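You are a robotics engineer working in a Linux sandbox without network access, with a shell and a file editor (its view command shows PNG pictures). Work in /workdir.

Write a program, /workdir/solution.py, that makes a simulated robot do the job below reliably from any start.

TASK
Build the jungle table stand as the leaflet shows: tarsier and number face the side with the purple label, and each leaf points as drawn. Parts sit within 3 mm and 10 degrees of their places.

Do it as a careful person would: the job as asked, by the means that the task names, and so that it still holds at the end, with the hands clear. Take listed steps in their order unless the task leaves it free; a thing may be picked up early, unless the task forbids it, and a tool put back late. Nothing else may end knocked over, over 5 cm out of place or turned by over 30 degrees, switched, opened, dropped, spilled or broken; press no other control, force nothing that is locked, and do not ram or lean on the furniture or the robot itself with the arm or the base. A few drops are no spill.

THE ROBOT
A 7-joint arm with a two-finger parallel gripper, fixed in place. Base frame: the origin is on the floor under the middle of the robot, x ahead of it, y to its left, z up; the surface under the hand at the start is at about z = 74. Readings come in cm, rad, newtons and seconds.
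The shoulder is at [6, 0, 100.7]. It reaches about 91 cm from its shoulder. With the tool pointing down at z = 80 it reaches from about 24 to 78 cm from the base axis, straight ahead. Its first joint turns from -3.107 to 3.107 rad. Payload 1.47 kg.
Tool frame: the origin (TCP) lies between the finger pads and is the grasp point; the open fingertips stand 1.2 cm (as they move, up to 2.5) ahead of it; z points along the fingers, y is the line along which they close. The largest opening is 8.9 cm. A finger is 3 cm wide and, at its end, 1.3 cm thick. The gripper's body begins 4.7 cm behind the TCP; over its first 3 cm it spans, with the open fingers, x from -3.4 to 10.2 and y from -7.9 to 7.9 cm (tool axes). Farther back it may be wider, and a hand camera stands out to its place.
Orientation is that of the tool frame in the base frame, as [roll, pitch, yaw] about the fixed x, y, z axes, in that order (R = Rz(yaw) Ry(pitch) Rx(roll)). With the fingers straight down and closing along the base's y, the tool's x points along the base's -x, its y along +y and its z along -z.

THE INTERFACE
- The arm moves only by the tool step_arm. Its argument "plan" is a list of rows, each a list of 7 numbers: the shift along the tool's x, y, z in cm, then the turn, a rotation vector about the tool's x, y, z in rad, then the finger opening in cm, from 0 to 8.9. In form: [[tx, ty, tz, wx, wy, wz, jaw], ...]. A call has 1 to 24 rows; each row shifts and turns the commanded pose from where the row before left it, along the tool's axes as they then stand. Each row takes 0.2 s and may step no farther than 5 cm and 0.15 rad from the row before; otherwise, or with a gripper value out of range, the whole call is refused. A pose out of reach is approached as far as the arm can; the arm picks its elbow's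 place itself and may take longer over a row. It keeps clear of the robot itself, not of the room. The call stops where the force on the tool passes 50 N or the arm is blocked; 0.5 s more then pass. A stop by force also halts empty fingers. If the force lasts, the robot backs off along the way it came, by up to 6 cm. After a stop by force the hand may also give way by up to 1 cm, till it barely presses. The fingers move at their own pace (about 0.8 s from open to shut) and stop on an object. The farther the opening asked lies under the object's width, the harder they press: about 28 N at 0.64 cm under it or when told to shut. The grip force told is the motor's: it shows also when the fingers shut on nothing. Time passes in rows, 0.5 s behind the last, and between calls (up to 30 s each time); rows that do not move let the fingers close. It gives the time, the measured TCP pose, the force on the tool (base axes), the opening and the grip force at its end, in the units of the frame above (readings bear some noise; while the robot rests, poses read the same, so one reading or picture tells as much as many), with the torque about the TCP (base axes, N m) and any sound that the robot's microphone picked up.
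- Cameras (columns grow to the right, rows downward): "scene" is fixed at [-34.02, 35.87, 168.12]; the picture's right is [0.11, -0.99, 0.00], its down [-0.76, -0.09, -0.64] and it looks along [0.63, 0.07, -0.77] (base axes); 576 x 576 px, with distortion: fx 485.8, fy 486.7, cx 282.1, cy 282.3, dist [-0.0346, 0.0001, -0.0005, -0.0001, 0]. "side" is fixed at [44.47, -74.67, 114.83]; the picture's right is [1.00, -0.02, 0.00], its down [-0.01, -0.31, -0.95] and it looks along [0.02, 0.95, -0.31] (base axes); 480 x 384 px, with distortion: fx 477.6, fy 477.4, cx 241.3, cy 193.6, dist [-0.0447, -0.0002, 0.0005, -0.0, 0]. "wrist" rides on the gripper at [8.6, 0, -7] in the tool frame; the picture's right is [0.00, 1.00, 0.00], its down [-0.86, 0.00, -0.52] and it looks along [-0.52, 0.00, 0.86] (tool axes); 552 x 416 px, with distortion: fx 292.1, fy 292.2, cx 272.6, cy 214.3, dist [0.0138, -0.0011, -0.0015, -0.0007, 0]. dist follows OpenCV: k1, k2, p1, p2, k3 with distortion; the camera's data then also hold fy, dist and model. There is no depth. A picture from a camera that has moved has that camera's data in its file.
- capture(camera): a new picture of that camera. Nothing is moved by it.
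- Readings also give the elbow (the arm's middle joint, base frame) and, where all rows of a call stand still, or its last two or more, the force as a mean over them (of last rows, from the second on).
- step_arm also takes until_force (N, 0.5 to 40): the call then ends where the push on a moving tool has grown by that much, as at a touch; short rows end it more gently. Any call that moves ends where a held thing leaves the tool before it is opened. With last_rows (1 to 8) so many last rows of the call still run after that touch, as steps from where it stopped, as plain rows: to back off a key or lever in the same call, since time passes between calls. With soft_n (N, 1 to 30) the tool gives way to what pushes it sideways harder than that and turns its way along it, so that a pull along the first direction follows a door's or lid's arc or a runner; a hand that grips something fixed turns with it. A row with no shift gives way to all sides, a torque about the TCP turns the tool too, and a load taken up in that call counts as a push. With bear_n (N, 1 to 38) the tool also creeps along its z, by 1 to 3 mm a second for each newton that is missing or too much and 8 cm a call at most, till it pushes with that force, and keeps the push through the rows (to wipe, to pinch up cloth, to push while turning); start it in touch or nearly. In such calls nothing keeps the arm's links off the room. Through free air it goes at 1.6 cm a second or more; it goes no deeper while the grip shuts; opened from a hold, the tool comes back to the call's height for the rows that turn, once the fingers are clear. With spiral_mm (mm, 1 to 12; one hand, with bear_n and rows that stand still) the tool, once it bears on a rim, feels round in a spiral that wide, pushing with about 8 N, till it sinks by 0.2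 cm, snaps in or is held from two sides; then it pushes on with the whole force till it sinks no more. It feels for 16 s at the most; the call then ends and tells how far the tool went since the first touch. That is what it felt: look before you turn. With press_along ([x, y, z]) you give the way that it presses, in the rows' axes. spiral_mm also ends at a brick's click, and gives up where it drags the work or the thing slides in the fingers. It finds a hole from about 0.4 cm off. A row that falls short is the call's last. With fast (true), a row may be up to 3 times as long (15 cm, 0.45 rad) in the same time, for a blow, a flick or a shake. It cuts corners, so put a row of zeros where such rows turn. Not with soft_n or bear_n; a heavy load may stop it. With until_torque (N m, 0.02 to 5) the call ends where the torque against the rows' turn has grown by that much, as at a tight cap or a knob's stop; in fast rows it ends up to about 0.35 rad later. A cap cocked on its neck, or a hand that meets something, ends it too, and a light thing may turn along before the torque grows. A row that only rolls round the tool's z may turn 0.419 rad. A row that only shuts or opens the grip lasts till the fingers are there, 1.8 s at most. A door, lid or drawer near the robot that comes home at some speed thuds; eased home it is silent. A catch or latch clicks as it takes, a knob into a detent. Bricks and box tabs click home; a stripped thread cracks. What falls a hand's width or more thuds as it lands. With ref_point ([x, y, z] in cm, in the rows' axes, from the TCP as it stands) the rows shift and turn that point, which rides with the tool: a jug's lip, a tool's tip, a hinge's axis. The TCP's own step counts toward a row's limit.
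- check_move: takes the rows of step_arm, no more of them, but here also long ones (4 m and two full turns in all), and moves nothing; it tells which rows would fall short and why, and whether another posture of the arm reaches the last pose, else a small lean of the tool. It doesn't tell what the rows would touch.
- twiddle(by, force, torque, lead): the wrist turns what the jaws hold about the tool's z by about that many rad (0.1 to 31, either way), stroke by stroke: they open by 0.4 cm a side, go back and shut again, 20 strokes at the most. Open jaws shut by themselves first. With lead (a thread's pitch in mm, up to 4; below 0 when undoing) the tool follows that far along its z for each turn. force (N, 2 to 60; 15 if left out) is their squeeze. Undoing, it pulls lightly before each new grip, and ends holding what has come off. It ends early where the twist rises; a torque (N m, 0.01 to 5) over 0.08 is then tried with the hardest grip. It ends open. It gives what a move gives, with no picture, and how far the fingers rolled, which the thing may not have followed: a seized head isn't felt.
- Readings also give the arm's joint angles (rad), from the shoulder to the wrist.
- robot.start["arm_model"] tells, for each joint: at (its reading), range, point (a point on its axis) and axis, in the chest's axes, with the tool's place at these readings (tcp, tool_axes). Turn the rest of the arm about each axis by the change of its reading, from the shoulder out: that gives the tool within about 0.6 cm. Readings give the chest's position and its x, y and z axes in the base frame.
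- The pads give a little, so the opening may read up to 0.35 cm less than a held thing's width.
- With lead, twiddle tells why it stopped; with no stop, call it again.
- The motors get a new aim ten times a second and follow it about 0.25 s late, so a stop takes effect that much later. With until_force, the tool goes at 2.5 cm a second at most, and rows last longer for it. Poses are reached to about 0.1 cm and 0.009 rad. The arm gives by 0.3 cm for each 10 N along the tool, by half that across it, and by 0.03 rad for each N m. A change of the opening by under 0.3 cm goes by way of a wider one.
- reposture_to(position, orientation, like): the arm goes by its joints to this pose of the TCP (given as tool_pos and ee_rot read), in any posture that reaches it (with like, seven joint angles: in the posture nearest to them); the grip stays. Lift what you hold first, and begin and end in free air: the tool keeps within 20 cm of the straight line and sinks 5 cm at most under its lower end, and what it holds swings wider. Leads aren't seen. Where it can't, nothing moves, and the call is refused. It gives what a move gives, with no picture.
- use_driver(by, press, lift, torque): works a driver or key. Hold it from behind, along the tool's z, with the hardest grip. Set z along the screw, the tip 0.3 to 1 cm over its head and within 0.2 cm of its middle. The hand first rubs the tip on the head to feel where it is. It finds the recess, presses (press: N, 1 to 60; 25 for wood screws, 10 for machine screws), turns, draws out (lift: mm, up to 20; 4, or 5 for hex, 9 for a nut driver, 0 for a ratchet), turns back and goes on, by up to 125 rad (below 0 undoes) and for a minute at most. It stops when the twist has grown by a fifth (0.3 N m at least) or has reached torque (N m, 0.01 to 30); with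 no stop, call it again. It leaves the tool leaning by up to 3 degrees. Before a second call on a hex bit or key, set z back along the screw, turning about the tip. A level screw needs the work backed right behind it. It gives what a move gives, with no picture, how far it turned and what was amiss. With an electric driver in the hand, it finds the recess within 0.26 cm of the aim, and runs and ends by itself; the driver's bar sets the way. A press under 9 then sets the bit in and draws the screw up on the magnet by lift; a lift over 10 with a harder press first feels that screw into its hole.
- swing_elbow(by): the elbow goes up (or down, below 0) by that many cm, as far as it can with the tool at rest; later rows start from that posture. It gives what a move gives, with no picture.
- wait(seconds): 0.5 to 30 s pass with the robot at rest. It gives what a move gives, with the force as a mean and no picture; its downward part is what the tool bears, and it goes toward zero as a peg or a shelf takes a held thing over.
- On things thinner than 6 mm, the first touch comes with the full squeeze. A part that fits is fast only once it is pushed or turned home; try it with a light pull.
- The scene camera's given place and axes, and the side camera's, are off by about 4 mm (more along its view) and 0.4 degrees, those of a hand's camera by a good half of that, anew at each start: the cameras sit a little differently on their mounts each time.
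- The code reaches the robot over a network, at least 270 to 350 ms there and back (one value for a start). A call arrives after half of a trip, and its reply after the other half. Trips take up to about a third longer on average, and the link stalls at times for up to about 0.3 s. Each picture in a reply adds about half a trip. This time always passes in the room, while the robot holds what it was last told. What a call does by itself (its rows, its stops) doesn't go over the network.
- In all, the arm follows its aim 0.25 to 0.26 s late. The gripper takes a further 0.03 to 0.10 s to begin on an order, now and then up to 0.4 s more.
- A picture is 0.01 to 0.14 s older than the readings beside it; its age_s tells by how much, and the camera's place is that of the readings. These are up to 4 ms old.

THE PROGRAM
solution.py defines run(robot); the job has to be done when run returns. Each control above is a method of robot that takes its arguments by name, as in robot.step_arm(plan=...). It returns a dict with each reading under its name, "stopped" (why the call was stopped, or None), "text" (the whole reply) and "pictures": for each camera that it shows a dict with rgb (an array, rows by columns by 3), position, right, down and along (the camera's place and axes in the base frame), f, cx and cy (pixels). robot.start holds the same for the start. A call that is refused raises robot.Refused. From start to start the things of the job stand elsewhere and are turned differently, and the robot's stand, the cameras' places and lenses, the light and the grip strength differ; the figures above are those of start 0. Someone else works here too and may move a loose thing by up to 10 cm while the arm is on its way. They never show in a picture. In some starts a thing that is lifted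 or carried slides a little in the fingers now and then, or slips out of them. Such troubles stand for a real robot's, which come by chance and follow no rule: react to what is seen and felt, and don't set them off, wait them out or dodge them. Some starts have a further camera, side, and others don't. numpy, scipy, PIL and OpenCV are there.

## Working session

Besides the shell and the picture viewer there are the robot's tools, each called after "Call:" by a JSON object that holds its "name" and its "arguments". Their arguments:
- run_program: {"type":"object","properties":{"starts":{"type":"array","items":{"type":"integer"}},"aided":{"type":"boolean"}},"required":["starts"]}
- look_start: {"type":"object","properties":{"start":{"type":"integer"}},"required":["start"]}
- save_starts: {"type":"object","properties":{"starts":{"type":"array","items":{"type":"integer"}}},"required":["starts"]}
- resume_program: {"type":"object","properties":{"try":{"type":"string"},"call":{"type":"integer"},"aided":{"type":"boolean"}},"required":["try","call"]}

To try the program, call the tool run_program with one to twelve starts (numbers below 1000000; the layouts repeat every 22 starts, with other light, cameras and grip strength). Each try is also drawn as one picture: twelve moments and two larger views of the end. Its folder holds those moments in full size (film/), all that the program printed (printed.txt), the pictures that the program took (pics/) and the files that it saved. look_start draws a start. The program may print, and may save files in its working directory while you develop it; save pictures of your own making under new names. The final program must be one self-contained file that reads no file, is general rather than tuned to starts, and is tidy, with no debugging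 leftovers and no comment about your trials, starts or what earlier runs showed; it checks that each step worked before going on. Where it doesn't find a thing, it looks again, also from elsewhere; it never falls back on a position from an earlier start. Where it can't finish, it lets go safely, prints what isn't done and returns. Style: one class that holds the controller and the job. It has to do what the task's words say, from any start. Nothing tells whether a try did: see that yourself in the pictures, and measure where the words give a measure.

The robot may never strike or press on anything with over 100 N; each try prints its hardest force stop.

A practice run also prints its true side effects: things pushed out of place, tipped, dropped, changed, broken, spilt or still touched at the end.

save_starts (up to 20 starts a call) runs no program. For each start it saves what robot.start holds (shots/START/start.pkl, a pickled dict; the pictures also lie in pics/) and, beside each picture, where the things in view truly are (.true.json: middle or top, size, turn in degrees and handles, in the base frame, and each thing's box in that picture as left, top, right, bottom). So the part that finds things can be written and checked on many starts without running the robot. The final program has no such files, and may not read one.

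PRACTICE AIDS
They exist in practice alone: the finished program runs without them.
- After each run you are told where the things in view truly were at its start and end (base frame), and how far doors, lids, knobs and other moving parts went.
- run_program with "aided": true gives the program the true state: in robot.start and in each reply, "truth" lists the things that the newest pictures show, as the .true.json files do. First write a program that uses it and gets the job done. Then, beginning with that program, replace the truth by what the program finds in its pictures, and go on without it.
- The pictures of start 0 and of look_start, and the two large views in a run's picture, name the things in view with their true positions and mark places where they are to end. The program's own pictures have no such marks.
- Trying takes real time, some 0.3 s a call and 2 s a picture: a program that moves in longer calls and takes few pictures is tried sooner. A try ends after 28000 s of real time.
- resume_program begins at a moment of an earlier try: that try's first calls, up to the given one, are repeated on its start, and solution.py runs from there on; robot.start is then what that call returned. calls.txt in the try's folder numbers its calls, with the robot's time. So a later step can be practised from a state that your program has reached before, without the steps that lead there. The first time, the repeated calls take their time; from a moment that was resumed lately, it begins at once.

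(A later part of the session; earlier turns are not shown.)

```bash
cd /workdir && cat src/a_geo.py src/b_vis.py
```

```text
"""Builds the jungle table stand, step by step as its leaflet shows.

Each part is known by its shape and colours. The hand's camera finds it, measures it
on the table and again in the fingers, and checks it once it sits on its peg.
Lengths are in cm and angles in rad; a pose is a 4 x 4 matrix.
"""
from collections import Counter
from contextlib import suppress
from functools import lru_cache, partial
from itertools import combinations, permutations, product
from types import SimpleNamespace as Record

import cv2
import numpy as np
from scipy.spatial import ConvexHull, cKDTree
from scipy.spatial.transform import Rotation

# ---------------------------------------------------------------- poses

UP = np.array([0.0, 0.0, 1.0])


def unit(v):
    v = np.asarray(v, float)
    return v / np.maximum(np.linalg.norm(v, axis=-1, keepdims=True), 1e-12)


def wrap(angle, period=2 * np.pi):
    return (angle + period / 2) % period - period / 2


def shift(x=0.0, y=0.0, z=0.0):
    pose = np.eye(4)
    pose[:3, 3] = x, y, z
    return pose


def turn(x=0.0, y=0.0, z=0.0):
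    """The pose that turns by a rotation vector."""
    pose = np.eye(4)
    pose[:3, :3] = cv2.Rodrigues(np.array([x, y, z], float))[0]
    return pose


def inverse(pose):
    back = np.eye(4)
    back[:3, :3] = pose[:3, :3].T
    back[:3, 3] = -pose[:3, :3].T @ pose[:3, 3]
    return back


def carry(pose, points):
    return np.asarray(points, float) @ pose[:3, :3].T + pose[:3, 3]


def rotation_of(pose):
    return Rotation.from_matrix(pose[:3, :3]).as_rotvec()


def heading(pose):
    return np.arctan2(pose[1, 0] - pose[0, 1], pose[0, 0] + pose[1, 1])


def tilt_of(pose):
    return np.arccos(np.clip(pose[2, 2], -1, 1))


def angle_between(one, two):
    return np.linalg.norm(rotation_of(inverse(one) @ two))


def raised(pose, by):
    return shift(z=by) @ pose


def nudge(pose, step, about):
    """The pose, shifted by step[:3] and turned by step[3:] about a point."""
    return shift(*(about + step[:3])) @ turn(*step[3:]) @ shift(*-about) @ pose


# ---------------------------------------------------------------- shapes of the parts

def box(x0, x1, y0, y1, z0, z1):
    return np.array([[x, y, z] for x in (x0, x1) for y in (y0, y1) for z in (z0, z1)], float)


def lathe(*rings, oval=1.0, sides=28):
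    """Rings of (radius, height) round the z axis."""
    a = np.arange(sides) * 2 * np.pi / sides
    return np.vstack([np.c_[r * np.cos(a), oval * r * np.sin(a), np.full(sides, z)] for r, z in rings])


def peg(width, foot, top, bevel, x=0.0, y=0.0):
    a, b = width / 2, width / 2 - bevel
    return np.vstack([box(-a, a, -a, a, foot, top - bevel), box(-b, b, -b, b, foot, top)]) + [x, y, 0]


def rod(start, end, radius, end_radius=None):
    axis = np.subtract(end, start)
    swing = unit(np.cross(UP, axis)) * np.arccos(unit(axis)[2])
    rings = (radius, 0), (end_radius or radius, np.linalg.norm(axis))
    return carry(shift(*start) @ turn(*swing), lathe(*rings, sides=16))


def blade(root, tip, width, thick, belly, full, part=(0.0, 1.0)):
    """A pointed leaf from root to tip, both given as (x, z)."""
    t = np.linspace(*part, 15)
    half = width / 2 * np.sin(np.pi * t ** belly).clip(1e-3) ** full
    dx, dz = np.subtract(tip, root)
    flat = np.vstack([np.c_[t * np.hypot(dx, dz), side * half, np.full(len(t), z)]
                      for side in (-1, 1) for z in (-thick / 2, thick / 2)])
    return carry(shift(root[0], 0, root[1]) @ turn(y=-np.arctan2(dz, dx)), flat)


def mirrored(*solids):
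    return [(colour, points * [side, 1, 1]) for colour, points in solids for side in (1, -1)]


def around(count, *solids):
    return [(colour, carry(turn(z=2 * np.pi * k / count), points)) for colour, points in solids for k in range(count)]


def slab(outline, y0, y1):
    """A plate, mirrored about x = 0, from (x, z) points."""
    return np.array([[side * x, y, z] for x, z in outline for side in (1, -1) for y in (y0, y1)], float)


#SHAPES


def build(solids):
    """Turns convex solids into what is needed to draw them and to find their edges."""
    pieces, samples = [], []
    for colour, points in solids:
        hull = ConvexHull(points)
        corners = points[hull.vertices]
        middle = (corners.max(0) + corners.min(0)) / 2
        pieces.append(Record(colour=colour, corners=corners, middle=middle,
                             radius=np.linalg.norm(corners - middle, axis=1).max(),
                             planes=np.unique(hull.equations.round(6), axis=0)))
        for face, others in enumerate(hull.neighbors):
            for k, other in enumerate(others):
                one, two = hull.equations[[face, other], :3]
                if other < face or one @ two > 0.99999:
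                    continue
                a, b = points[np.delete(hull.simplices[face], k)]
                length = np.linalg.norm(b - a)
                count = max(1, round(length / 0.22))
                samples += [[*(a + (b - a) * (i + 0.5) / count), *((b - a) / length), *one, *two,
                             length / count, len(pieces) - 1] for i in range(count)]
    samples = np.array(samples)
    corners = np.vstack([p.corners for p in pieces])
    middle = (corners.max(0) + corners.min(0)) / 2
    return Record(pieces=pieces, corners=corners, middle=middle,
                  radius=np.linalg.norm(corners - middle, axis=1).max(),
                  point=samples[:, :3], along=samples[:, 3:6], one=samples[:, 6:9], two=samples[:, 9:12],
                  length=samples[:, 12], piece=samples[:, 13].astype(int))


@lru_cache(None)
def shape_of(kind):
    return build(SHAPES['plinth'][1:] if kind == 'pegs' else SHAPES[kind])


@lru_cache(None)
def skin_of(kind):
    """Points all over the surface of a part."""
    spacing = 0.8 if kind == 'plinth' else 0.4
    points = []
    for _, solid in SHAPES[kind]:
        for a, b, c in solid[ConvexHull(solid).simplices]:
            count = int(max(np.linalg.norm([b - a, c - a, c - b], axis=1)) / spacing) + 1
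            i, j = np.triu_indices(count + 1)
            points.append(a + np.outer(i, b - a) / count + np.outer(j - i, c - a) / count)
    points = np.vstack(points)
    points = points[np.argsort(-np.linalg.norm(points - shape_of(kind).middle, axis=1))]
    return points[np.unique(np.round(points / spacing), axis=0, return_index=True)[1]]


# How many times in a full turn each part looks the same.
FOLD = {'cane': 4, 'stump': 4, 'crown': 4, 'flower': 6, 'sign': 2, 'ear': 1, 'head': 1, 'body': 1, 'leaf': 1}


def spins(count, fold=1):
    return [turn(z=2 * np.pi * k / count / fold) for k in range(count)]


def grounded(kind, pose, level):
    return raised(pose, level - carry(pose, shape_of(kind).corners)[:, 2].min())


@lru_cache(None)
def leans_of(kind, lying):
    """The ways in which a part may stand, and if asked also lie, on a level surface."""
    downs = [-UP, turn(y=-0.36)[:3, :3] @ -UP] if kind == 'leaf' else [-UP]
    if lying:
        solids = [points for _, points in SHAPES[kind]]
        centre = np.average([points.mean(0) for points in solids], 0, [ConvexHull(p).volume for p in solids])
        planes = ConvexHull(np.vstack(solids)).equations
        height = -(planes[:, :3] @ centre + planes[:, 3])
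        overhang = ((centre + planes[:, :3] * height[:, None]) @ planes[:, :3].T + planes[:, 3]).max(1)
        for k in np.argsort(height):
            twins = np.array([carry(spin, planes[k, :3]) for spin in spins(FOLD[kind])])
            if overhang[k] < 0.03 and (twins @ np.transpose(downs)).max() < 0.88:
                downs.append(planes[k, :3])
    return [turn(*unit(np.cross(down, -UP) + [1e-9, 0, 0]) * np.arccos(np.clip(-down[2], -1, 1))) for down in downs]


@lru_cache(None)
def rests_of(kind, lying):
    """All those ways, turned to every side, on the level z = 0."""
    upright = spins({'leaf': 18, 'flower': 1, 'cane': 1, 'stump': 1}.get(kind, 12 // FOLD[kind]), FOLD[kind])
    return [grounded(kind, spin @ lean, 0) for lean in leans_of(kind, lying)
            for spin in (upright if tilt_of(lean) < 0.4 else spins(14))]
# ---------------------------------------------------------------- pictures

#COLOURS
NAMES = list(COLOURS)
TINT = np.array([COLOURS[name][:2] for name in NAMES])
SPREAD = np.array([COLOURS[name][2:4] for name in NAMES])
HAND = len(NAMES)
OPPONENTS = np.array([[1.0, -1.0, 0.0], [0.5, 0.5, -1.0], [0.17, 0.17, 0.17]], np.float32).T


def tint(rgb):
    """Red against green and yellow against blue, whatever the brightness."""
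    return rgb @ OPPONENTS[:, :2] / (rgb.sum(-1, keepdims=True) + 10)


def unlikeness(tints, colour):
    """By how many spreads the tints differ from a colour, along it and across it."""
    way = unit(TINT[colour])
    off = tints - TINT[colour]
    along = off[..., 0] * way[..., 0] + off[..., 1] * way[..., 1]
    across = off[..., 1] * way[..., 0] - off[..., 0] * way[..., 1]
    return np.hypot(along / SPREAD[colour, 0], across / SPREAD[colour, 1])


def camera_pose(picture):
    axes = np.array([picture['right'], picture['down'], picture['along']], float).T
    return shift(*picture['position']) @ turn(*Rotation.from_matrix(axes).as_rotvec())


def make_view(picture, pose, white):
    return Record(rgb=picture['rgb'].astype(np.float32) / np.float32(white), pose=pose, hand=[], likeness=None,
                  focal=np.array([picture['f'], picture.get('fy', picture['f'])], float),
                  centre=np.array([picture['cx'], picture['cy']], float),
                  lens=np.array(picture.get('dist', np.zeros(5)), float))


def project(view, points):
    """Pixels and depths of points."""
    local = (points - view.pose[:3, 3]) @ view.pose[:3, :3]
    depth = local[..., 2]
    x, y = np.moveaxis(local[..., :2] / np.maximum(depth, 0.5)[..., None], -1, 0).clip(-3, 3)
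    k1, k2, p1, p2, k3 = view.lens
    r = np.minimum(x * x + y * y, 3)
    bulge = 1 + r * (k1 + r * (k2 + r * k3))
    bent = np.stack([x * bulge + 2 * p1 * x * y + p2 * (r + 2 * x * x),
                     y * bulge + 2 * p2 * x * y + p1 * (r + 2 * y * y)], -1)
    return bent * view.focal + view.centre, depth


def sight_lines(view, pixels):
    bent = (np.asarray(pixels, float).reshape(-1, 1, 2) - view.centre) / view.focal
    flat = cv2.undistortPoints(bent, np.eye(3), view.lens).reshape(-1, 2)
    return unit(np.c_[flat, np.ones(len(flat))] @ view.pose[:3, :3].T)


def on_level(view, pixels, z):
    lines = sight_lines(view, pixels)
    return view.pose[:3, 3] + lines * ((z - view.pose[2, 3]) / np.minimum(lines[:, 2:], -1e-3))


def in_frame(view, pixels, margin):
    size = np.array(view.rgb.shape[1::-1])
    return ((pixels >= margin) & (pixels <= size - 1 - margin)).all(-1)


def pick_pixels(image, pixels):
    pixels = pixels.astype(np.float32)
    return cv2.remap(image, pixels[..., 0], pixels[..., 1], cv2.INTER_LINEAR, borderMode=cv2.BORDER_REPLICATE)


# ---------------------------------------------------------------- fitting a shape to its edges

def first_hits(eye, lines, things):
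    """For each sight line the depth, colour, normal, thing and piece that it meets first."""
    count = len(lines)
    hit = Record(depth=np.full(count, np.inf), colour=np.full(count, -1), normal=np.zeros((count, 3)),
                 thing=np.full(count, -1), piece=np.full(count, -1))
    for t, (shape, pose) in enumerate(things):
        start, ways = carry(inverse(pose), eye), lines @ pose[:3, :3]

        def passing(ball):
            to = ball.middle - start
            return np.flatnonzero(to @ to - (ways @ to) ** 2 < ball.radius ** 2)

        for p, piece in enumerate(shape.pieces if len(passing(shape)) else []):
            near = passing(piece)
            slope = ways[near] @ piece.planes[:, :3].T + 1e-12
            reach = -(piece.planes[:, :3] @ start + piece.planes[:, 3]) / slope
            entry = np.where(slope < 0, reach, -np.inf)
            face = entry.argmax(1)
            depth = entry[np.arange(len(near)), face]
            met = (depth > 0) & (depth < np.where(slope > 0, reach, np.inf).min(1)) & (depth < hit.depth[near])
            rows = near[met]
            hit.depth[rows], hit.thing[rows], hit.piece[rows] = depth[met], t, p
            hit.colour[rows] = NAMES.index(piece.colour) if piece.colour in COLOURS else HAND
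            hit.normal[rows] = piece.planes[face[met], :3] @ pose[:3, :3].T
    return hit


def outline(shape, pose, view, others=()):
    """The edge points of a shape that a view should show, with the colours on both sides."""
    eye = view.pose[:3, 3]
    sight = unit(shape.point - carry(inverse(pose), eye))
    one, two = (sight * shape.one).sum(1), (sight * shape.two).sum(1)
    rim = one * two < 0
    crease = (one < -0.15) & (two < -0.15) & ((shape.one * shape.two).sum(1) < 0.6)
    index = np.flatnonzero(rim | crease)
    out = unit(np.cross(sight[index], shape.along[index]))
    out *= np.where((out * (shape.one + shape.two)[index]).sum(1) < 0, -1, 1)[:, None]
    point, out = carry(pose, shape.point[index]), out @ pose[:3, :3].T
    count = len(index)
    lines = unit(np.vstack([point - 0.04 * out, point + 0.1 * out]) - eye)
    hit = first_hits(eye, lines, [(shape, pose), *others, *view.hand])
    inner, outer = slice(0, count), slice(count, None)
    behind = hit.depth[outer] - np.linalg.norm(point - eye, axis=1)
    bent = (hit.normal[inner] * hit.normal[outer]).sum(1) < 0.7
    marked = (hit.colour[inner] != hit.colour[outer]) | (behind > 0.6) | bent
    pixel, depth = project(view, point)
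    keep = ((hit.thing[inner] == 0) & (hit.piece[inner] == shape.piece[index]) & marked & (behind > -0.45)
            & (hit.colour[outer] != HAND) & in_frame(view, pixel, 5) & (depth > 3))
    span = shape.length[index] * np.linalg.norm(np.cross(sight[index], shape.along[index]), axis=1)
    return Record(index=index[keep], local=shape.point[index[keep]], out=(out @ pose[:3, :3])[keep],
                  inner=hit.colour[inner][keep], outer=hit.colour[outer][keep],
                  weight=np.minimum(span * view.focal[0] / depth.clip(3) / 4, 1)[keep])


def find_edges(line, pose, view, reach):
    """How many pixels outside each outline point its edge lies, and how clearly it shows."""
    point = carry(pose, line.local)
    pixel, depth = project(view, point)
    local = (point - view.pose[:3, 3]) @ view.pose[:3, :3]
    out = line.out @ pose[:3, :3].T
    pull = out * (view.focal[0] / depth.clip(1))[:, None]
    normal = unit((out @ view.pose[:3, :2]))
    stretch = np.linalg.norm(np.c_[normal, -(normal * local[:, :2]).sum(1) / depth.clip(1)], axis=1)
    offsets = np.arange(-reach - 2.5, reach + 2.51, 0.5)
    across = normal[:, ::-1] * [1, -1]
    profile = sum(pick_pixels(view.rgb, (pixel + side * across)[:, None] + offsets[:, None] * normal[:, None])
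                  for side in (-1, 0, 1)) / 3
    inside = (profile[:, :-10] + profile[:, 1:-9] + profile[:, 2:-8]) / 3
    outside = (profile[:, 10:] + profile[:, 9:-1] + profile[:, 8:-2]) / 3
    slope = np.linalg.norm((profile[:, 2:] - profile[:, :-2]) @ OPPONENTS, axis=2)
    slope = (slope[:, :-2] + 2 * slope[:, 1:-1] + slope[:, 2:]) / 4
    before, here, after = slope[:, 2:-4], slope[:, 3:-3], slope[:, 4:-2]
    first, second = tint(inside), tint(outside)
    contrast = (np.linalg.norm(first - second, axis=2) / 0.12
                + np.abs(np.log((inside.sum(2) + 10) / (outside.sum(2) + 10))) / 0.9)
    own = 1 / (1 + (unlikeness(first, line.inner[:, None]) / 3.5) ** 4)
    known = (line.outer >= 0)[:, None]
    other = np.where(known, 1 / (1 + (unlikeness(second, line.outer.clip(0)[:, None]) / 3.5) ** 4),
                     1 - 0.6 / (1 + (unlikeness(second, line.inner[:, None]) / 2.5) ** 4))
    clear = np.tanh(contrast) * own * (0.3 + 0.7 * other) * ((here >= before) & (here > after))
    best = (clear * np.exp(-0.5 * (offsets[5:-5] / (0.8 * reach)) ** 2)).argmax(1)
    rows = np.arange(len(best))
    before, here, after = before[rows, best], here[rows, best], after[rows, best]
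    fine = ((before - after) / np.minimum(before - 2 * here + after, -1e-6) / 4).clip(-0.3, 0.3)
    return Record(point=point, pull=pull * stretch[:, None], off=offsets[5:-5][best] + fine,
                  clear=clear[rows, best], weight=line.weight)


def motion_rows(edges, about):
    """How the edge points move in the picture for a small shift and turn about a point."""
    return np.c_[edges.pull, np.cross(edges.point - about, edges.pull)]


def trust(edges, rest, reach):
    return edges.weight * edges.clear / (1 + (rest / (0.3 * reach)) ** 2) / 0.7 ** 2


def fit(shape, pose, views, give, others=(), reaches=(6, 4, 3, 2, 2), anchor=None):
    """Moves a pose till the shape's outline lies on the edges in all views.

    give holds how far it may well be from the anchor: three shifts and three turns, in base axes.
    """
    anchor = pose if anchor is None else anchor
    stiff = 1 / np.square(give)
    for count, reach in enumerate(reaches):
        if count % 2 == 0:
            lines = [(outline(shape, pose, view, others), view) for view in views]
        found = [find_edges(line, pose, view, reach) for line, view in lines if len(line.index)]
        if not found:
            return Record(pose=pose, match=0.0, seen=0.0, doubt=np.array(give, float))
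        edges = Record(**{key: np.concatenate([vars(e)[key] for e in found]) for key in vars(found[0])})
        about = pose[:3, 3]
        rows = motion_rows(edges, about)
        drift = np.r_[about - anchor[:3, 3], rotation_of(pose @ inverse(anchor))]
        step = np.zeros(6)
        for scale in (2 * reach, reach, reach):
            weight = trust(edges, edges.off - rows @ step, scale)
            normal = rows.T * weight @ rows + np.diag(stiff)
            step = np.linalg.solve(normal, rows.T @ (weight * edges.off) - stiff * drift)
        pose = nudge(pose, step, about)
    close = edges.clear / (1 + ((edges.off - rows @ step) / 0.9) ** 4)
    return Record(pose=pose, match=close @ edges.weight / edges.weight.sum(), seen=edges.weight.sum(),
                  doubt=np.sqrt(np.diag(np.linalg.inv(normal))))


def fit_mount(shape, pose, views):
    """How the camera really sits on the hand, from views of one level thing from many sides."""
    stiff = 1 / np.square([3, 3, 1, 0.3, 0.3, 0.4, 0.005, 0.005, 0.005])
    given = [view.pose for view in views]
    mount = np.zeros(6)
    for reach in (8, 6, 4, 3, 2, 2):
        normal, pull = np.diag(stiff), -stiff * np.r_[0, 0, 0, mount]
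        for view in views:
            line = outline(shape, pose, view)
            if len(line.index):
                edges = find_edges(line, pose, view, reach)
                own = -motion_rows(edges, view.pose[:3, 3]).reshape(-1, 3) @ view.pose[:3, :3]
                rows = np.c_[motion_rows(edges, pose[:3, 3])[:, [0, 1, 5]], own.reshape(-1, 6)]
                weight = trust(edges, edges.off, 1.5 * reach)
                normal, pull = normal + rows.T * weight @ rows, pull + rows.T @ (weight * edges.off)
        step = np.linalg.solve(normal, pull)
        pose, mount = shift(*step[:2]) @ pose @ turn(z=step[2]), mount + step[3:]
        for view, place in zip(views, given):
            view.pose = place @ shift(*mount[:3]) @ turn(*mount[3:])
    return shift(*mount[:3]) @ turn(*mount[3:]), pose
```

```bash
cd /workdir && cat src/d_plan.py; cat dev/dbg.py dev/make.py dev/tr.sh dev/ed.py dev/data.py dev/lib.py
```

```text
# ---------------------------------------------------------------- room for the hand and the arm

SHOULDER = np.array([6.0, 0.0, 100.7])
UPPER_ARM, FOREARM, STRETCH = 29.8, 35.1, 64.6
WIDE = 8.9
FINGERS_DOWN = turn(x=np.pi)
CAMERA = shift(8.6, 0, -7) @ turn(y=-0.5435) @ turn(z=np.pi / 2)


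def fingertip(gap):
    """How far the fingers reach beyond the tool's origin."""
    return np.sqrt(5.5 ** 2 - (gap / 2 - 0.85) ** 2) - 3


@lru_cache(None)
def hand_boxes(gap):
    """The hand as boxes in the tool frame, each by two far corners. The first six are the fingers."""
    tip, y = fingertip(gap), gap / 2
    finger = np.array([[[-1.55, y, tip - 2.5], [1.55, y + 1.35, tip]],
                       [[-1.55, y, tip - 4.6], [1.55, y + 2.0, tip - 2.5]],
                       [[-1.9, y - 0.3, -10], [1.9, y + 3.5, tip - 4.6]]])
    return np.vstack([finger, np.sort(finger * [1, -1, 1], axis=1),
                      [[[-3.5, -3.9, -15], [3.5, 3.9, -4.7]], [[6.3, -2.7, -11.5], [11.5, 2.7, -5.2]],
                       [[3.0, -2.0, -15], [9.0, 2.0, -9]], [[-4.8, -4.8, -30], [4.8, 4.8, -13]]]])


@lru_cache(None)
def finger_shape(gap):
    return build([('hand', box(*corners.T.ravel())) for corners in hand_boxes(gap)[:6]])


def lowest(tools, boxes):
    """How low each box of the hand comes at these tool poses."""
    slopes = tools[..., None, None, 2, :3]
    return (boxes * slopes).min(-2).sum(-1) + tools[..., None, 2, 3]


def bearing(point):
    return np.arctan2(point[1] - SHOULDER[1], point[0] - SHOULDER[0])


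def to_polar(pose):
    """A tool pose as bearing, distance, height, two leans and its roll from the bearing."""
    way = bearing(pose[:3, 3])
    local = turn(z=-way) @ pose
    lean = unit(np.cross(-UP, local[:3, 2])) * np.arccos(np.clip(-local[2, 2], -1, 1))
    roll = heading(turn(*-lean) @ local @ FINGERS_DOWN)
    return np.array([way, np.linalg.norm((pose[:3, 3] - SHOULDER)[:2]), pose[2, 3], *lean[:2], roll])


def from_polar(way, distance, height, lean_x, lean_y, roll):
    return (shift(*SHOULDER[:2], height) @ turn(z=way) @ shift(distance)
            @ turn(lean_x, lean_y) @ turn(z=roll) @ FINGERS_DOWN)


def arm_for(tools):
    """Where elbow and wrist are, from the shoulder, with the elbow up; and whether the arm can stand so."""
    def dot(a, b):
        return (a * b).sum(-1, keepdims=True)

    side, axis, place = tools[..., :3, 0], tools[..., :3, 2], tools[..., :3, 3] - SHOULDER
    back = place - 24.7 * axis
    sideways = unit(np.cross(UP, back))
    out = level = unit(np.cross(axis, sideways))
    for _ in range(2):
        wrist = back - 7.6 * out
        span = np.sqrt(dot(wrist, wrist))
        ahead = ((UPPER_ARM ** 2 - FOREARM ** 2 + span ** 2) / (2 * span)).clip(-UPPER_ARM, UPPER_ARM)
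        elbow = unit(wrist) * ahead + unit(np.cross(wrist, sideways)) * np.sqrt(UPPER_ARM ** 2 - ahead ** 2)
        across = unit(wrist - elbow) - axis * dot(unit(wrist - elbow), axis)
        out = unit(across + level * (0.4 - dot(across, level)).clip(0))
    roll = np.arccos(np.minimum(dot(side, out), dot(side, level)).clip(-1, 1))[..., 0]
    nearest = np.min([np.linalg.norm(point[..., :2], axis=-1) for point in (place - 3 * side, place + 11 * side, back)], 0)
    span = span[..., 0]
    return Record(elbow=elbow, wrist=wrist, back=back, span=span, roll=roll,
                  can=(span > 19) & (span < STRETCH) & (roll < 2.8) & (nearest > 15))


def joints_for(pose):
    """Roughly the joint angles, with the elbow up, for a tool that leans straight outward."""
    arm = arm_for(pose)
    way, _, _, _, lean, roll = to_polar(pose)
    links = carry(turn(z=-way), [arm.elbow, arm.wrist - arm.elbow])
    upper, fore = np.arctan2(links[:, 0], links[:, 2])
    return np.array([way, upper - 0.177, 0, fore - upper + 0.4, 0, np.pi - fore - 0.223 + lean, -roll])


def within_reach(poses):
    """The poses, drawn in toward the shoulder where the arm would not reach them."""
    poses = np.array(poses)
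    out, up = np.split(arm_for(poses).wrist, [2], axis=-1)
    excess = np.linalg.norm(out, axis=-1, keepdims=True) - np.sqrt(((STRETCH + 0.1) ** 2 - up ** 2).clip(0))
    poses[..., :2, 3] -= unit(out) * excess.clip(0)
    return poses


def arc(start, goal, pace):
    """Poses on an arc round the shoulder, along which the wrist never rolls through its stop."""
    here = to_polar(start)
    change = to_polar(goal) - here
    length = np.linalg.norm([change[0] * (here[1] + max(change[1], 0)), change[1], change[2]])
    angle = abs(change[0] + change[5]) + np.linalg.norm(change[3:5]) + abs(change[0]) / 2
    count = int(max(length / pace, angle / 0.14)) + 1
    return within_reach([from_polar(*here + change * k / count) for k in range(count + 1)])


def rows_for(start, poses, jaw, pace):
    """Rows of step_arm that lead through the poses in straight lines."""
    rows = []
    for goal in poses:
        change = np.r_[(goal - start)[:3, 3], rotation_of(goal @ inverse(start))]
        count = int(max(np.linalg.norm(change[:3]) / pace, np.linalg.norm(change[3:]) / 0.145)) + 1
        for _ in range(count):
            end = nudge(start, change / count, start[:3, 3])
            step = inverse(start) @ end
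            rows.append(Record(numbers=np.r_[step[:3, 3], rotation_of(step), jaw].tolist(), end=end))
            start = end
    return rows


def clearance(tools, boxes, cloud):
    """How near the hand or the forearm comes to any of the points, at any of the tool poses."""
    arm, least = arm_for(tools), 4.0
    for tool, elbow, wrist, back in zip(tools, arm.elbow, arm.wrist, arm.back):
        x, y, z = local = tool[:3, :3].T @ (cloud - tool[:3, 3]).T
        local = local[:, (np.abs(x - 1) < 15) & (np.abs(y) < 12) & (np.abs(z + 10) < 24)]
        outside = np.maximum(boxes[:, 0, :, None] - local, local - boxes[:, 1, :, None]).clip(0)
        least = min(least, np.sqrt((outside ** 2).sum(1).min(initial=16)))
        high = cloud[cloud[:, 2] > SHOULDER[2] + min(wrist[2], back[2]) - 11] - SHOULDER
        for start, end in ((elbow, wrist), (wrist, back)):
            share = ((high - start) @ (end - start) / np.sum((end - start) ** 2)).clip(0, 1)
            least = min(least, np.linalg.norm(high - start - np.outer(share, end - start), axis=1).min(initial=20) - 7.5)
        if least <= 0:
            break
    return least


def headroom(tool, boxes, cloud):
    """The least clearance on the way straight up from a pose."""
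    return clearance(within_reach([raised(tool, lift) for lift in (0, 2, 4.5, 8, 13)]), boxes, cloud)


def lookouts(point, near, floor):
    """Tool poses that have the point in the middle of the picture, with their costs and directions of view."""
    poses, costs = [], []
    for lean, roll, back in product(np.radians([0, 20, 40, 55, 70]), np.radians(range(-150, 151, 30)), (0, 3, 6, 10, 15, 21)):
        turned = turn(z=bearing(point)) @ turn(y=-lean) @ turn(z=roll) @ FINGERS_DOWN
        poses.append(shift(*point - carry(turned @ CAMERA, UP * (near + back))) @ turned)
        costs.append(lean + 0.12 * back + 0.12 * abs(roll))
    poses, costs = np.array(poses), np.array(costs)
    arm, sights = arm_for(poses), (poses @ CAMERA)[:, :3, 2]
    can = arm.can & (arm.span < STRETCH - 1.5) & (lowest(poses, hand_boxes(WIDE)).min(1) > floor)
    return poses[can], (costs + 4 * (sights[:, 2] + 0.88).clip(0) + 2 * (-sights[:, 2] - 0.88).clip(0))[can], sights[can]


# ---------------------------------------------------------------- grips

def hold(height, width, depth, axes, cost=0.0, span=0.0, y=0.0):
    """A place to grip: its height on the part's axis, its width, how far past it the tips should go,
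    the headings of the closing line in degrees, and how far it spreads to both sides."""
    return Record(place=shift(0, y, height), width=width, depth=depth, axes=np.radians(axes), cost=cost, span=span)


# The places where the fingers square a part up as they close.
SQUARE, FACES, SIDES = range(0, 360, 90), (90, 270), (0, 180)
HOLDS = {
    'plinth': [hold(3.0, 0.95, 0.6, SQUARE, y=1.2)],
    'cane': [hold(6.5, 1.0, 1.15, SQUARE)],
    'stump': [hold(3.15, 1.0, 0.65, SQUARE)],
    'body': [hold(4.95, 1.0, 0.65, SQUARE)],
    'head': [hold(4.55, 0.6, 0.42, FACES, 0, 1.3), hold(2.2, 5.7, 1.0, SIDES, 3)],
    'ear': [hold(1.5, 1.25, 0.7, FACES)],
    'flower': [hold(2.1, 2.8, 0.9, range(30, 360, 60))],
    'leaf': [hold(0.65, 2.7, 0.5, FACES), hold(0.65, 2.7, 0.5, (70, 110, 250, 290), 1)],
    'sign': [hold(5.6, 0.8, 1.0, FACES), hold(5.3, 4.8, 0.8, SIDES, 3)],
    'crown': [hold(5.0, 3.7, 1.2, range(45, 360, 90))],
}


def grip_set(rows):
    """Grips as arrays, from rows of (the tool's pose on the part, width, cost)."""
    poses, widths, costs = (np.array(column) for column in zip(*rows))
    return Record(pose=poses, width=widths, cost=costs, boxes=np.array([hand_boxes(opening(w)) for w in widths]))


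def opening(width):
    return round(min(width + 1.2, WIDE), 1)


@lru_cache(None)
def fine_rows(kind):
    """The grips on a standing part's holds in which the fingers touch it nowhere else."""
    rows = []
    for place in HOLDS[kind]:
        for axis, pitch in product(place.axes, np.radians(range(-70, 71, 10))):
            frame = place.place @ turn(z=axis + np.pi / 2) @ FINGERS_DOWN @ turn(y=pitch)
            x, y, z = carry(inverse(frame), skin_of(kind)).T
            for aside in (0.0,) if place.span else (0.0, -0.55, 0.55, -1.1, 1.1):
                in_the_way = (np.abs(y) > place.width / 2 + 0.08) & (np.abs(x - aside) < 1.7)
                deepest = min(place.depth, z[in_the_way].min(initial=9) - 0.12, z.min() + 6.5)
                for depth in np.arange(deepest, 0.2 + place.span * abs(np.sin(pitch)), -0.25):
                    cost = place.cost + 0.6 * abs(aside) + 2 * (1 - depth / place.depth) + 1.5 * abs(pitch)
                    rows.append((frame @ shift(aside, 0, depth - fingertip(place.width)), place.width, cost))
    return rows


def rough_rows(part):
    """Grips on a part, however it lies, between two of its places that face each other on a level line."""
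    skin, middle = carry(part.pose, skin_of(part.kind)), middle_of(part)
    lead = part.pose[:2, 2 if tilt_of(part.pose) > 0.7 else 0]
    pace, rows = shape_of(part.kind).radius / 6, []
    for way in np.arctan2(lead[1], lead[0]) + np.radians(range(0, 180, 15)):
        level = shift(*middle) @ turn(z=way) @ FINGERS_DOWN
        x, y, z = carry(inverse(level), skin).T
        across = np.where(np.hypot(x - x[:, None], z - z[:, None]) < 0.4, np.abs(y - y[:, None]), 0)
        thick, opposite = across.max(1), across.argmax(1)
        for pitch in np.radians(range(-70, 71, 10)):
            frame = level @ turn(y=pitch)
            x, y, z = carry(inverse(frame), skin).T
            aside, tip = (grid.reshape(-1, 1) for grid in np.meshgrid(
                np.arange(x.min() - 1, x.max() + 1, pace), np.arange(z.min() + 0.5, z.min() + 6.5, min(pace, 0.4))))
            clear = tip * np.cos(pitch) - aside * np.sin(pitch) + 1.55 * abs(np.sin(pitch)) < middle[2] - skin[:, 2].min()
            aside, tip = aside[clear, None], tip[clear, None]
            covered = [(np.abs(x - lift * np.sin(pitch) - aside) < 1.8) & (z + lift * np.cos(pitch) < tip + 0.2)
                       for lift in (0, 1.5, 3, 5)]
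            low, high = np.where(covered[0], y, 9).min(1), np.where(covered[0], y, -9).max(1)
            width, centre = high - low, (high + low) / 2
            swept = np.where(np.any(covered, 0), np.abs(y - centre[:, None]), 0).max(1)
            on_pad = np.minimum(1.55 - np.abs(x - aside), tip - z).clip(max=1.2)
            firm = np.minimum(on_pad, on_pad[:, opposite]) / (1 + 0.2 * np.hypot(x, z))
            firm = np.where(thick > width[:, None] - 0.17, firm, -9).max(1)
            good = np.flatnonzero((firm > 0.15) & (width > 0.7) & (width < 7.5) & (swept < width / 2 + 0.3))
            for k, flip in product(good, spins(2)):
                grip = frame @ shift(aside[k, 0], centre[k], tip[k, 0] - fingertip(width[k])) @ flip
                rows.append((inverse(part.pose) @ grip, width[k], 0.5 + 0.8 / firm[k] + 0.1 * width[k]))
    return rows


def judge(grips, pose, floor, cloud):
    """What each grip costs on a part at this pose: a quick share for all, and a slow one on demand."""
    tools = pose @ grips.pose
    arm, above = arm_for(tools), arm_for(raised(tools, 4))
    low = lowest(tools, grips.boxes) - floor
    tips, rest = low[:, [0, 3]].min(1), low[:, [2, 5, 6, 7, 8, 9]].min(1)
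    lean = np.arccos(np.clip(-tools[:, 2, 2], -1, 1))
    can = arm.can & above.can & (tips > 0.1) & (rest > 1.6) & (lean < 1.35)
    cost = (lean ** 2 + 0.8 * (1 - tips).clip(0) + 0.15 * (above.span - 60).clip(0) + 0.1 * arm.roll
            + 1.5 * (arm.roll - 2.4).clip(0))
    near = cloud[np.linalg.norm((cloud - pose[:3, 3])[:, :2], axis=1) < 45]

    @lru_cache(None)
    def crowding(k):
        least = headroom(tools[k], grips.boxes[k], near)
        return 1.5 * max(1.6 - least, 0) ** 2 if least > 0.25 else np.inf

    return Record(pose=pose, cost=np.where(can, cost, np.inf), crowding=crowding)


def snags(grips, pose, clutter):
    """How many of the points would lie under or between the fingers in each grip."""
    counts = []
    for tool, width in zip(pose @ grips.pose, grips.width):
        x, y, z = carry(inverse(tool), clutter).T
        counts.append(np.sum((np.abs(x) < 1.7) & (np.abs(y) < opening(width) / 2 + 1.5) & (z < fingertip(width) + 0.1)))
    return np.array(counts)


ANYWHERE = Record(pose=None, cost=0, crowding=lambda k: 0)


def best_grip(grips, source, goals, limit=np.inf):
    """The cheapest grip that suits both the place where a part is and one of the places to go to."""
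    costs = np.array([grips.cost + source.cost + goal.cost for goal in goals] or [grips.cost + np.inf]).T
    best = None
    for k in np.argsort(costs.min(1))[:4000]:
        if costs[k].min() >= limit:
            break
        for g in np.argsort(costs[k])[:8]:
            cost = costs[k, g] + source.crowding(k)
            if cost < limit and cost + goals[g].crowding(k) < limit:
                limit = cost + goals[g].crowding(k)
                best = Record(pose=grips.pose[k], width=grips.width[k], cost=limit, goal=goals[g].pose)
    return best
import pickle, time, traceback
RESUME = None
OUT = open('trace.txt', 'w')
np.set_printoptions(precision=2, suppress=True, linewidth=160)
_fit = fit
LAST = []
def fit(shape, pose, views, *a, **k):
    r = _fit(shape, pose, views, *a, **k); LAST.append(r); del LAST[:-30]; return r
def d6(a, b):
    d = inverse(a) @ b
    return f'{d[:3,3]} {np.degrees(rotation_of(d)).round(1)}'
class Dbg(StandBuilder):
    log = []; states = []; n = 0; clock = 0
    def say(s, *a): print(f'[{s.clock:.0f}s p{s.n}]', *a, file=OUT, flush=True)
    def attempt(s, name, action):
        def wrapped():
            try: action()
            except RuntimeError as e: s.say('!!', name, e, *([np.array(s.joints), s.tool[:3, 3], [l for l in s.reply['text'].split('\n') if 'short' in l]] if 'short' in str(e) else [])); raise
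        return super().attempt(name, wrapped)
    def note(s, reply, aim=None):
        s.clock = reply['clock']; s.force = np.array(reply['ft_force']); s.reply = reply
        if reply['stopped'] and not getattr(s, 'quiet', 0): s.say('STOP', reply['stopped'][:70], s.force, reply['tool_pos'])
        if 'sound' in reply['text'].lower() or 'heard' in reply['text'].lower(): s.say('SOUND', [l for l in reply['text'].split('\n') if 'sound' in l.lower() or 'heard' in l.lower()])
        return super().note(reply, aim)
    def look(s):
        v = super().look(); s.n += 1; v.n = s.n
        s.log.append(dict(n=s.n, jpg=cv2.imencode('.png', np.uint8((v.rgb * np.float32(s.white)).round().clip(0, 255)))[1], pose=v.pose, tool=v.tool, gap=s.gap, white=s.white, mount=s.mount,
                          focal=v.focal, centre=v.centre, lens=v.lens, things=[(t.kind, t.pose) for t in s.things()], seated=s.seated,
                          held=(s.held.kind, s.held.pose) if s.held else None))
        return v
    def survey(s):
        if RESUME:
            d = pickle.load(open(f'/workdir/runs/{RESUME[0]}/log.pkl', 'rb'))
            st = dict([x for x in d['states'] if x['call'] == RESUME[1]][0]); s.robot.calls = st.pop('call')
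            st['loose'] = [Record(**p) for p in st['loose']]
            vars(s).update(st, table=d['table'], room=d['room']); return
        super().survey()
        s.say('mount', d6(np.eye(4), s.mount), 'plinth', s.plinth[:3, 3], round(np.degrees(heading(s.plinth)), 1))
        s.say('parts', ' '.join(f'{p.kind}{p.score:.2f}@{p.pose[0,3]:.0f},{p.pose[1,3]:.0f}' for p in s.loose))
    def do_step(s, step):
        s.say('=====', step.name, 'call', getattr(s.robot, 'calls', 0))
        s.states.append(dict(call=getattr(s.robot, 'calls', 0), seated=s.seated, plinth=s.plinth, mount=s.mount, white=s.white, jaw=s.jaw, lost_at=s.lost_at,
                             loose=[{k: v for k, v in vars(p).items() if k != 'views'} for p in s.loose]))
        return super().do_step(step)
    def measure(s, part):
        r = super().measure(part); s.say('measured', r.kind, f'{r.score:.2f}', r.pose[:3, 3], f'yaw {np.degrees(heading(r.pose)):.0f} tilt {np.degrees(tilt_of(r.pose)):.0f}', 'loose', len(s.loose), 'clutter', len(s.clutter)); return r
    def pick(s, part, grip):
        g = part.pose @ grip.pose
        s.say('grip', f'w{grip.width:.2f} cost {grip.cost:.2f}', grip.pose[:3, 3], f'pitch {np.degrees(np.pi - tilt_of(grip.pose)):.0f}', 'q', np.array(s.joints))
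        super().pick(part, grip)
    def set_jaw(s, w):
        super().set_jaw(w)
        if w == 0: s.say('gap', s.gap, s.reply['finger_force'])
    def set_down(s, pose):
        s.say('set down', pose[:3, 3], f'tilt {np.degrees(tilt_of(pose)):.0f}'); return super().set_down(pose)
    def measure_held(s, view):
        old = s.held.pose; del LAST[:]
        try: return super().measure_held(view)
        finally: s.say('held', ' | '.join(f'{d6(old, r.pose)} m{r.match:.2f}' for r in (LAST[0], max(LAST[1:], key=lambda r: r.match))), 'gap', s.gap)
    def find_seat(s, step, views, others=()):
        old = s.plinth; del LAST[:]
        try: r = super().find_seat(step, views, others)
        finally: s.say('stand', d6(old, LAST[0].pose), ' '.join(f'm{x.match:.2f}' for x in LAST))
        if step.on: s.say('  seat', d6(s.plinth @ drawn_place(step.name), r))
        return r
    def move_aside(s, part, limit=np.inf, depth=0):
        s.say('aside', part.kind, f'{limit:.1f}', depth); return super().move_aside(part, limit, depth)
    def review(s, views):
        old = list(s.loose); super().review(views)
        for tag, a, b in (('gone', old, s.loose), ('new', s.loose, old)):
            for p in a:
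                if all(p is not q for q in b): s.say(tag, p.kind, f'{p.score:.2f}', p.pose[:3, 3], f'tilt {np.degrees(tilt_of(p.pose)):.0f}')
    def press(s, seat):
        s.quiet = 1
        try: r = super().press(seat)
        finally: s.quiet = 0
        s.say(f'press left {r:.2f}', (s.tool @ s.held.pose - seat)[:2, 3], s.force); return r
    def find_front(s, ear):
        n = len(ear.views); old = ear.pose; super().find_front(ear); s.say('front', f'{red_share(ear.pose, ear.views, solids_of(s.things(ear))):.2f}', len(ear.views), 'turned' * bool(angle_between(old, ear.pose) > 1))
    def place_plinth(s, goal):
        s.say('plinth to', goal[:3, 3], np.degrees(heading(goal)).round()); super().place_plinth(goal)
    def find_stand(s):
        old = s.plinth; super().find_stand(); s.say('stand found', d6(old, s.plinth), f'm{LAST[-1].match:.2f}')
    def inspect(s):
        super().inspect(); s.say('inspected', s.inspected, f'm{LAST[-1].match:.2f}')
    def check(s, step, views):
        r = super().check(step, views); s.say('check', d6(s.plinth @ drawn_place(step.name), r.pose), f'm{r.match:.2f}', r.there, r.home); return r
class Timed:
    def __init__(s, r): s.r = r; s.start = r.start; s.t = {}; s.calls = 0; s.Refused = r.Refused
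    def __getattr__(s, n):
        f = getattr(s.r, n)
        def g(**k):
            t = time.time(); s.calls += 1; r = f(**k); s.t[n] = s.t.get(n, 0) + time.time() - t; return r
        return g
def run(robot):
    t0 = time.time(); robot = Timed(robot)
    s = Dbg(robot)
    try: s.work()
    except Exception: print(traceback.format_exc()[-900:])
    print('END', len(s.seated), s.clock, s.n, 'cpu', round(time.process_time()), 'wall', round(time.time() - t0))
    s.say('END', len(s.seated), 'cpu', round(time.process_time()), 'wall', round(time.time() - t0), {k: round(v) for k, v in robot.t.items()})
    pickle.dump(dict(log=s.log, table=s.table, room=s.room, states=s.states), open('log.pkl', 'wb'))
import sys,glob,os; sys.path.insert(0,'/workdir/dev')
import shapes
s='\n\n'.join(open(f).read() for f in sorted(glob.glob('/workdir/src/*.py')))
s=s.replace('#SHAPES\n',shapes.alltext()).replace('#COLOURS\n',open('/workdir/dev/colours.py').read())
for a in sys.argv[1:2]: s+='\n\n'+open(f'/workdir/dev/{a}.py').read()
if len(sys.argv)>2: s=s.replace('RESUME = None',f'RESUME = ({sys.argv[2]!r}, {sys.argv[3]})')
compile(s,'solution.py','exec'); open('/workdir/solution.py','w').write(s); print(s.count('\n'),'lines')
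#!/bin/bash
# brief trace: only the unusual lines
for r in "$@"; do for f in /workdir/runs/$r/trace.txt; do echo "## $f"; python3 - $f <<'P'
import sys,re
for l in open(sys.argv[1]):
    l=l.rstrip()
    m=re.search(r'press left (\S+)',l)
    if m and float(m[1])<.22: continue
    m=re.search(r'measured \w+ (\S+).*tilt (\d+)',l)
    if m and float(m[1])>.64 and int(m[2])<36: continue
    m=re.search(r'held \[(.*?)\] \[(.*?)\] m(\S+) \| .* m(\S+)',l)
    if m and float(m[3])>.38 and float(m[4])-float(m[3])<.07 and max(abs(float(x)) for x in m[1].split())<.2: continue
    m=re.search(r'check \[(.*?)\] \[(.*?)\] m(\S+) True True',l)
    if m and float(m[3])>.42 and max(abs(float(x)) for x in m[1].split())<.2: continue
    m=re.search(r'stand \[(.*?)\] \[.*?\] m(\S+)',l)
    if m and float(m[2])>.36 and max(abs(float(x)) for x in m[1].split())<.15: continue
    if re.search(r'=====|\] gap |  seat |\] grip |\] mount |\] front .* 2 $|changed by as much|\] parts ',l): continue
    print(l[:150])
P
done; done
s=p=None
def load(q):
    global s,p; p='/workdir/'+q; s=open(p).read()
def save(): open(p,'w').write(s)
def rep(a,b):
    global s
    assert s.count(a)>=1,a
    s=s.replace(a,b); save()
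def between(a,b,new):
    global s
    i=s.index(a); j=s.index(b,i) if b else len(s); s=s[:i]+new+s[j:]; save()
from lib import *
RUNS={s:f'/workdir/runs/016_start{s}' for s in range(12)}; RUNS[21]='/workdir/runs/013_start21'
def load(s):
    L=pickle.load(open(RUNS[s]+'/log.pkl','rb')); w=white_of([Record(rgb=np.float32(l['pic']['rgb'])) for l in L])
    V=[make_view(l['pic'],camera_pose(l['pic']),w) for l in L]
    for v in V: v.hand=[(finger_shape(8.9),v.pose@inverse(CAMERA))]
    return V,L[-1]['truth'],w
import sys,os,pickle,json,glob,time; sys.path.insert(0,'/workdir/dev')
import shapes
def source(parts=('a_geo','b_vis')):
    s='\n\n'.join(open(f'/workdir/src/{p}.py').read() for p in parts)
    return s.replace('#SHAPES\n',shapes.alltext()).replace('#COLOURS\n',open('/workdir/dev/colours.py').read())
_parts=[os.path.basename(f)[:-3] for f in sorted(glob.glob('/workdir/src/*.py'))]
_src=source(_parts); open('/tmp/whole.py','w').write(_src)
exec(compile(_src,'/tmp/whole.py','exec'))
from sheet import sheet,gain
KIND={'marble plinth':'plinth','bamboo cane':'cane','bamboo leaf':'leaf','leaf crown':'crown','number sign':'sign','tree stump':'stump','tarsier body':'body','tarsier head':'head','tarsier ear':'ear','flower':'flower'}
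OFF={'leaf':(3.3,0),'body':(0,0.55),'head':(0,-0.2)}
def truth_pose(t):
    k=KIND[t['name']]; o=OFF.get(k,(0,0))
    return k,shift(*t['centre'])@turn(z=np.radians(t['yaw']))@turn(y=np.radians(t['tilt']) if k=='leaf' else 0)@shift(-o[0],-o[1],-t['size'][2]/2)
def draw(view,items,half=None,scale=3,centre=None):
    im=gain(view.rgb,min(3,200/np.percentile(view.rgb.max(2),95)))
    if centre is None: centre=project(view,carry(items[0][1],items[0][0].middle))[0]
    if half is None: half=int(items[0][0].radius*300/project(view,items[0][1][:3,3])[1])+8; scale=150/half
    M=np.array([[-scale,0,(centre[0]+half)*scale],[0,-scale,(centre[1]+half)*scale]])
    n=int(round(2*half*scale)); im=cv2.warpAffine(im,M,(n,n),flags=cv2.INTER_CUBIC)
    im=gain(im,min(3,220/max(1,np.percentile(im.max(2),92))))
    for i,(sh,pose) in enumerate(items):
        l=outline(sh,pose,view,items[:i]+items[i+1:])
        for u in project(view,carry(pose,l.local))[0]@M[:,:2].T+M[:,2]: cv2.circle(im,(int(round(u[0]*8)),int(round(u[1]*8))),7,(0,255,255),-1,cv2.LINE_AA,3)
    return im
def grey_white(rgb):
    p=rgb.reshape(-1,3).astype(np.float32); t=tint(p)
    m=(p.sum(1)>200)&(p.max(1)<245)&(abs(t[:,0]-0.02)<0.05)&(t[:,1]>0)&(t[:,1]<0.14)
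    w=np.median(p[m]/p[m].mean(1,keepdims=True),0) if m.sum()>500 else np.array([1.08,1,0.88])
    return w
```

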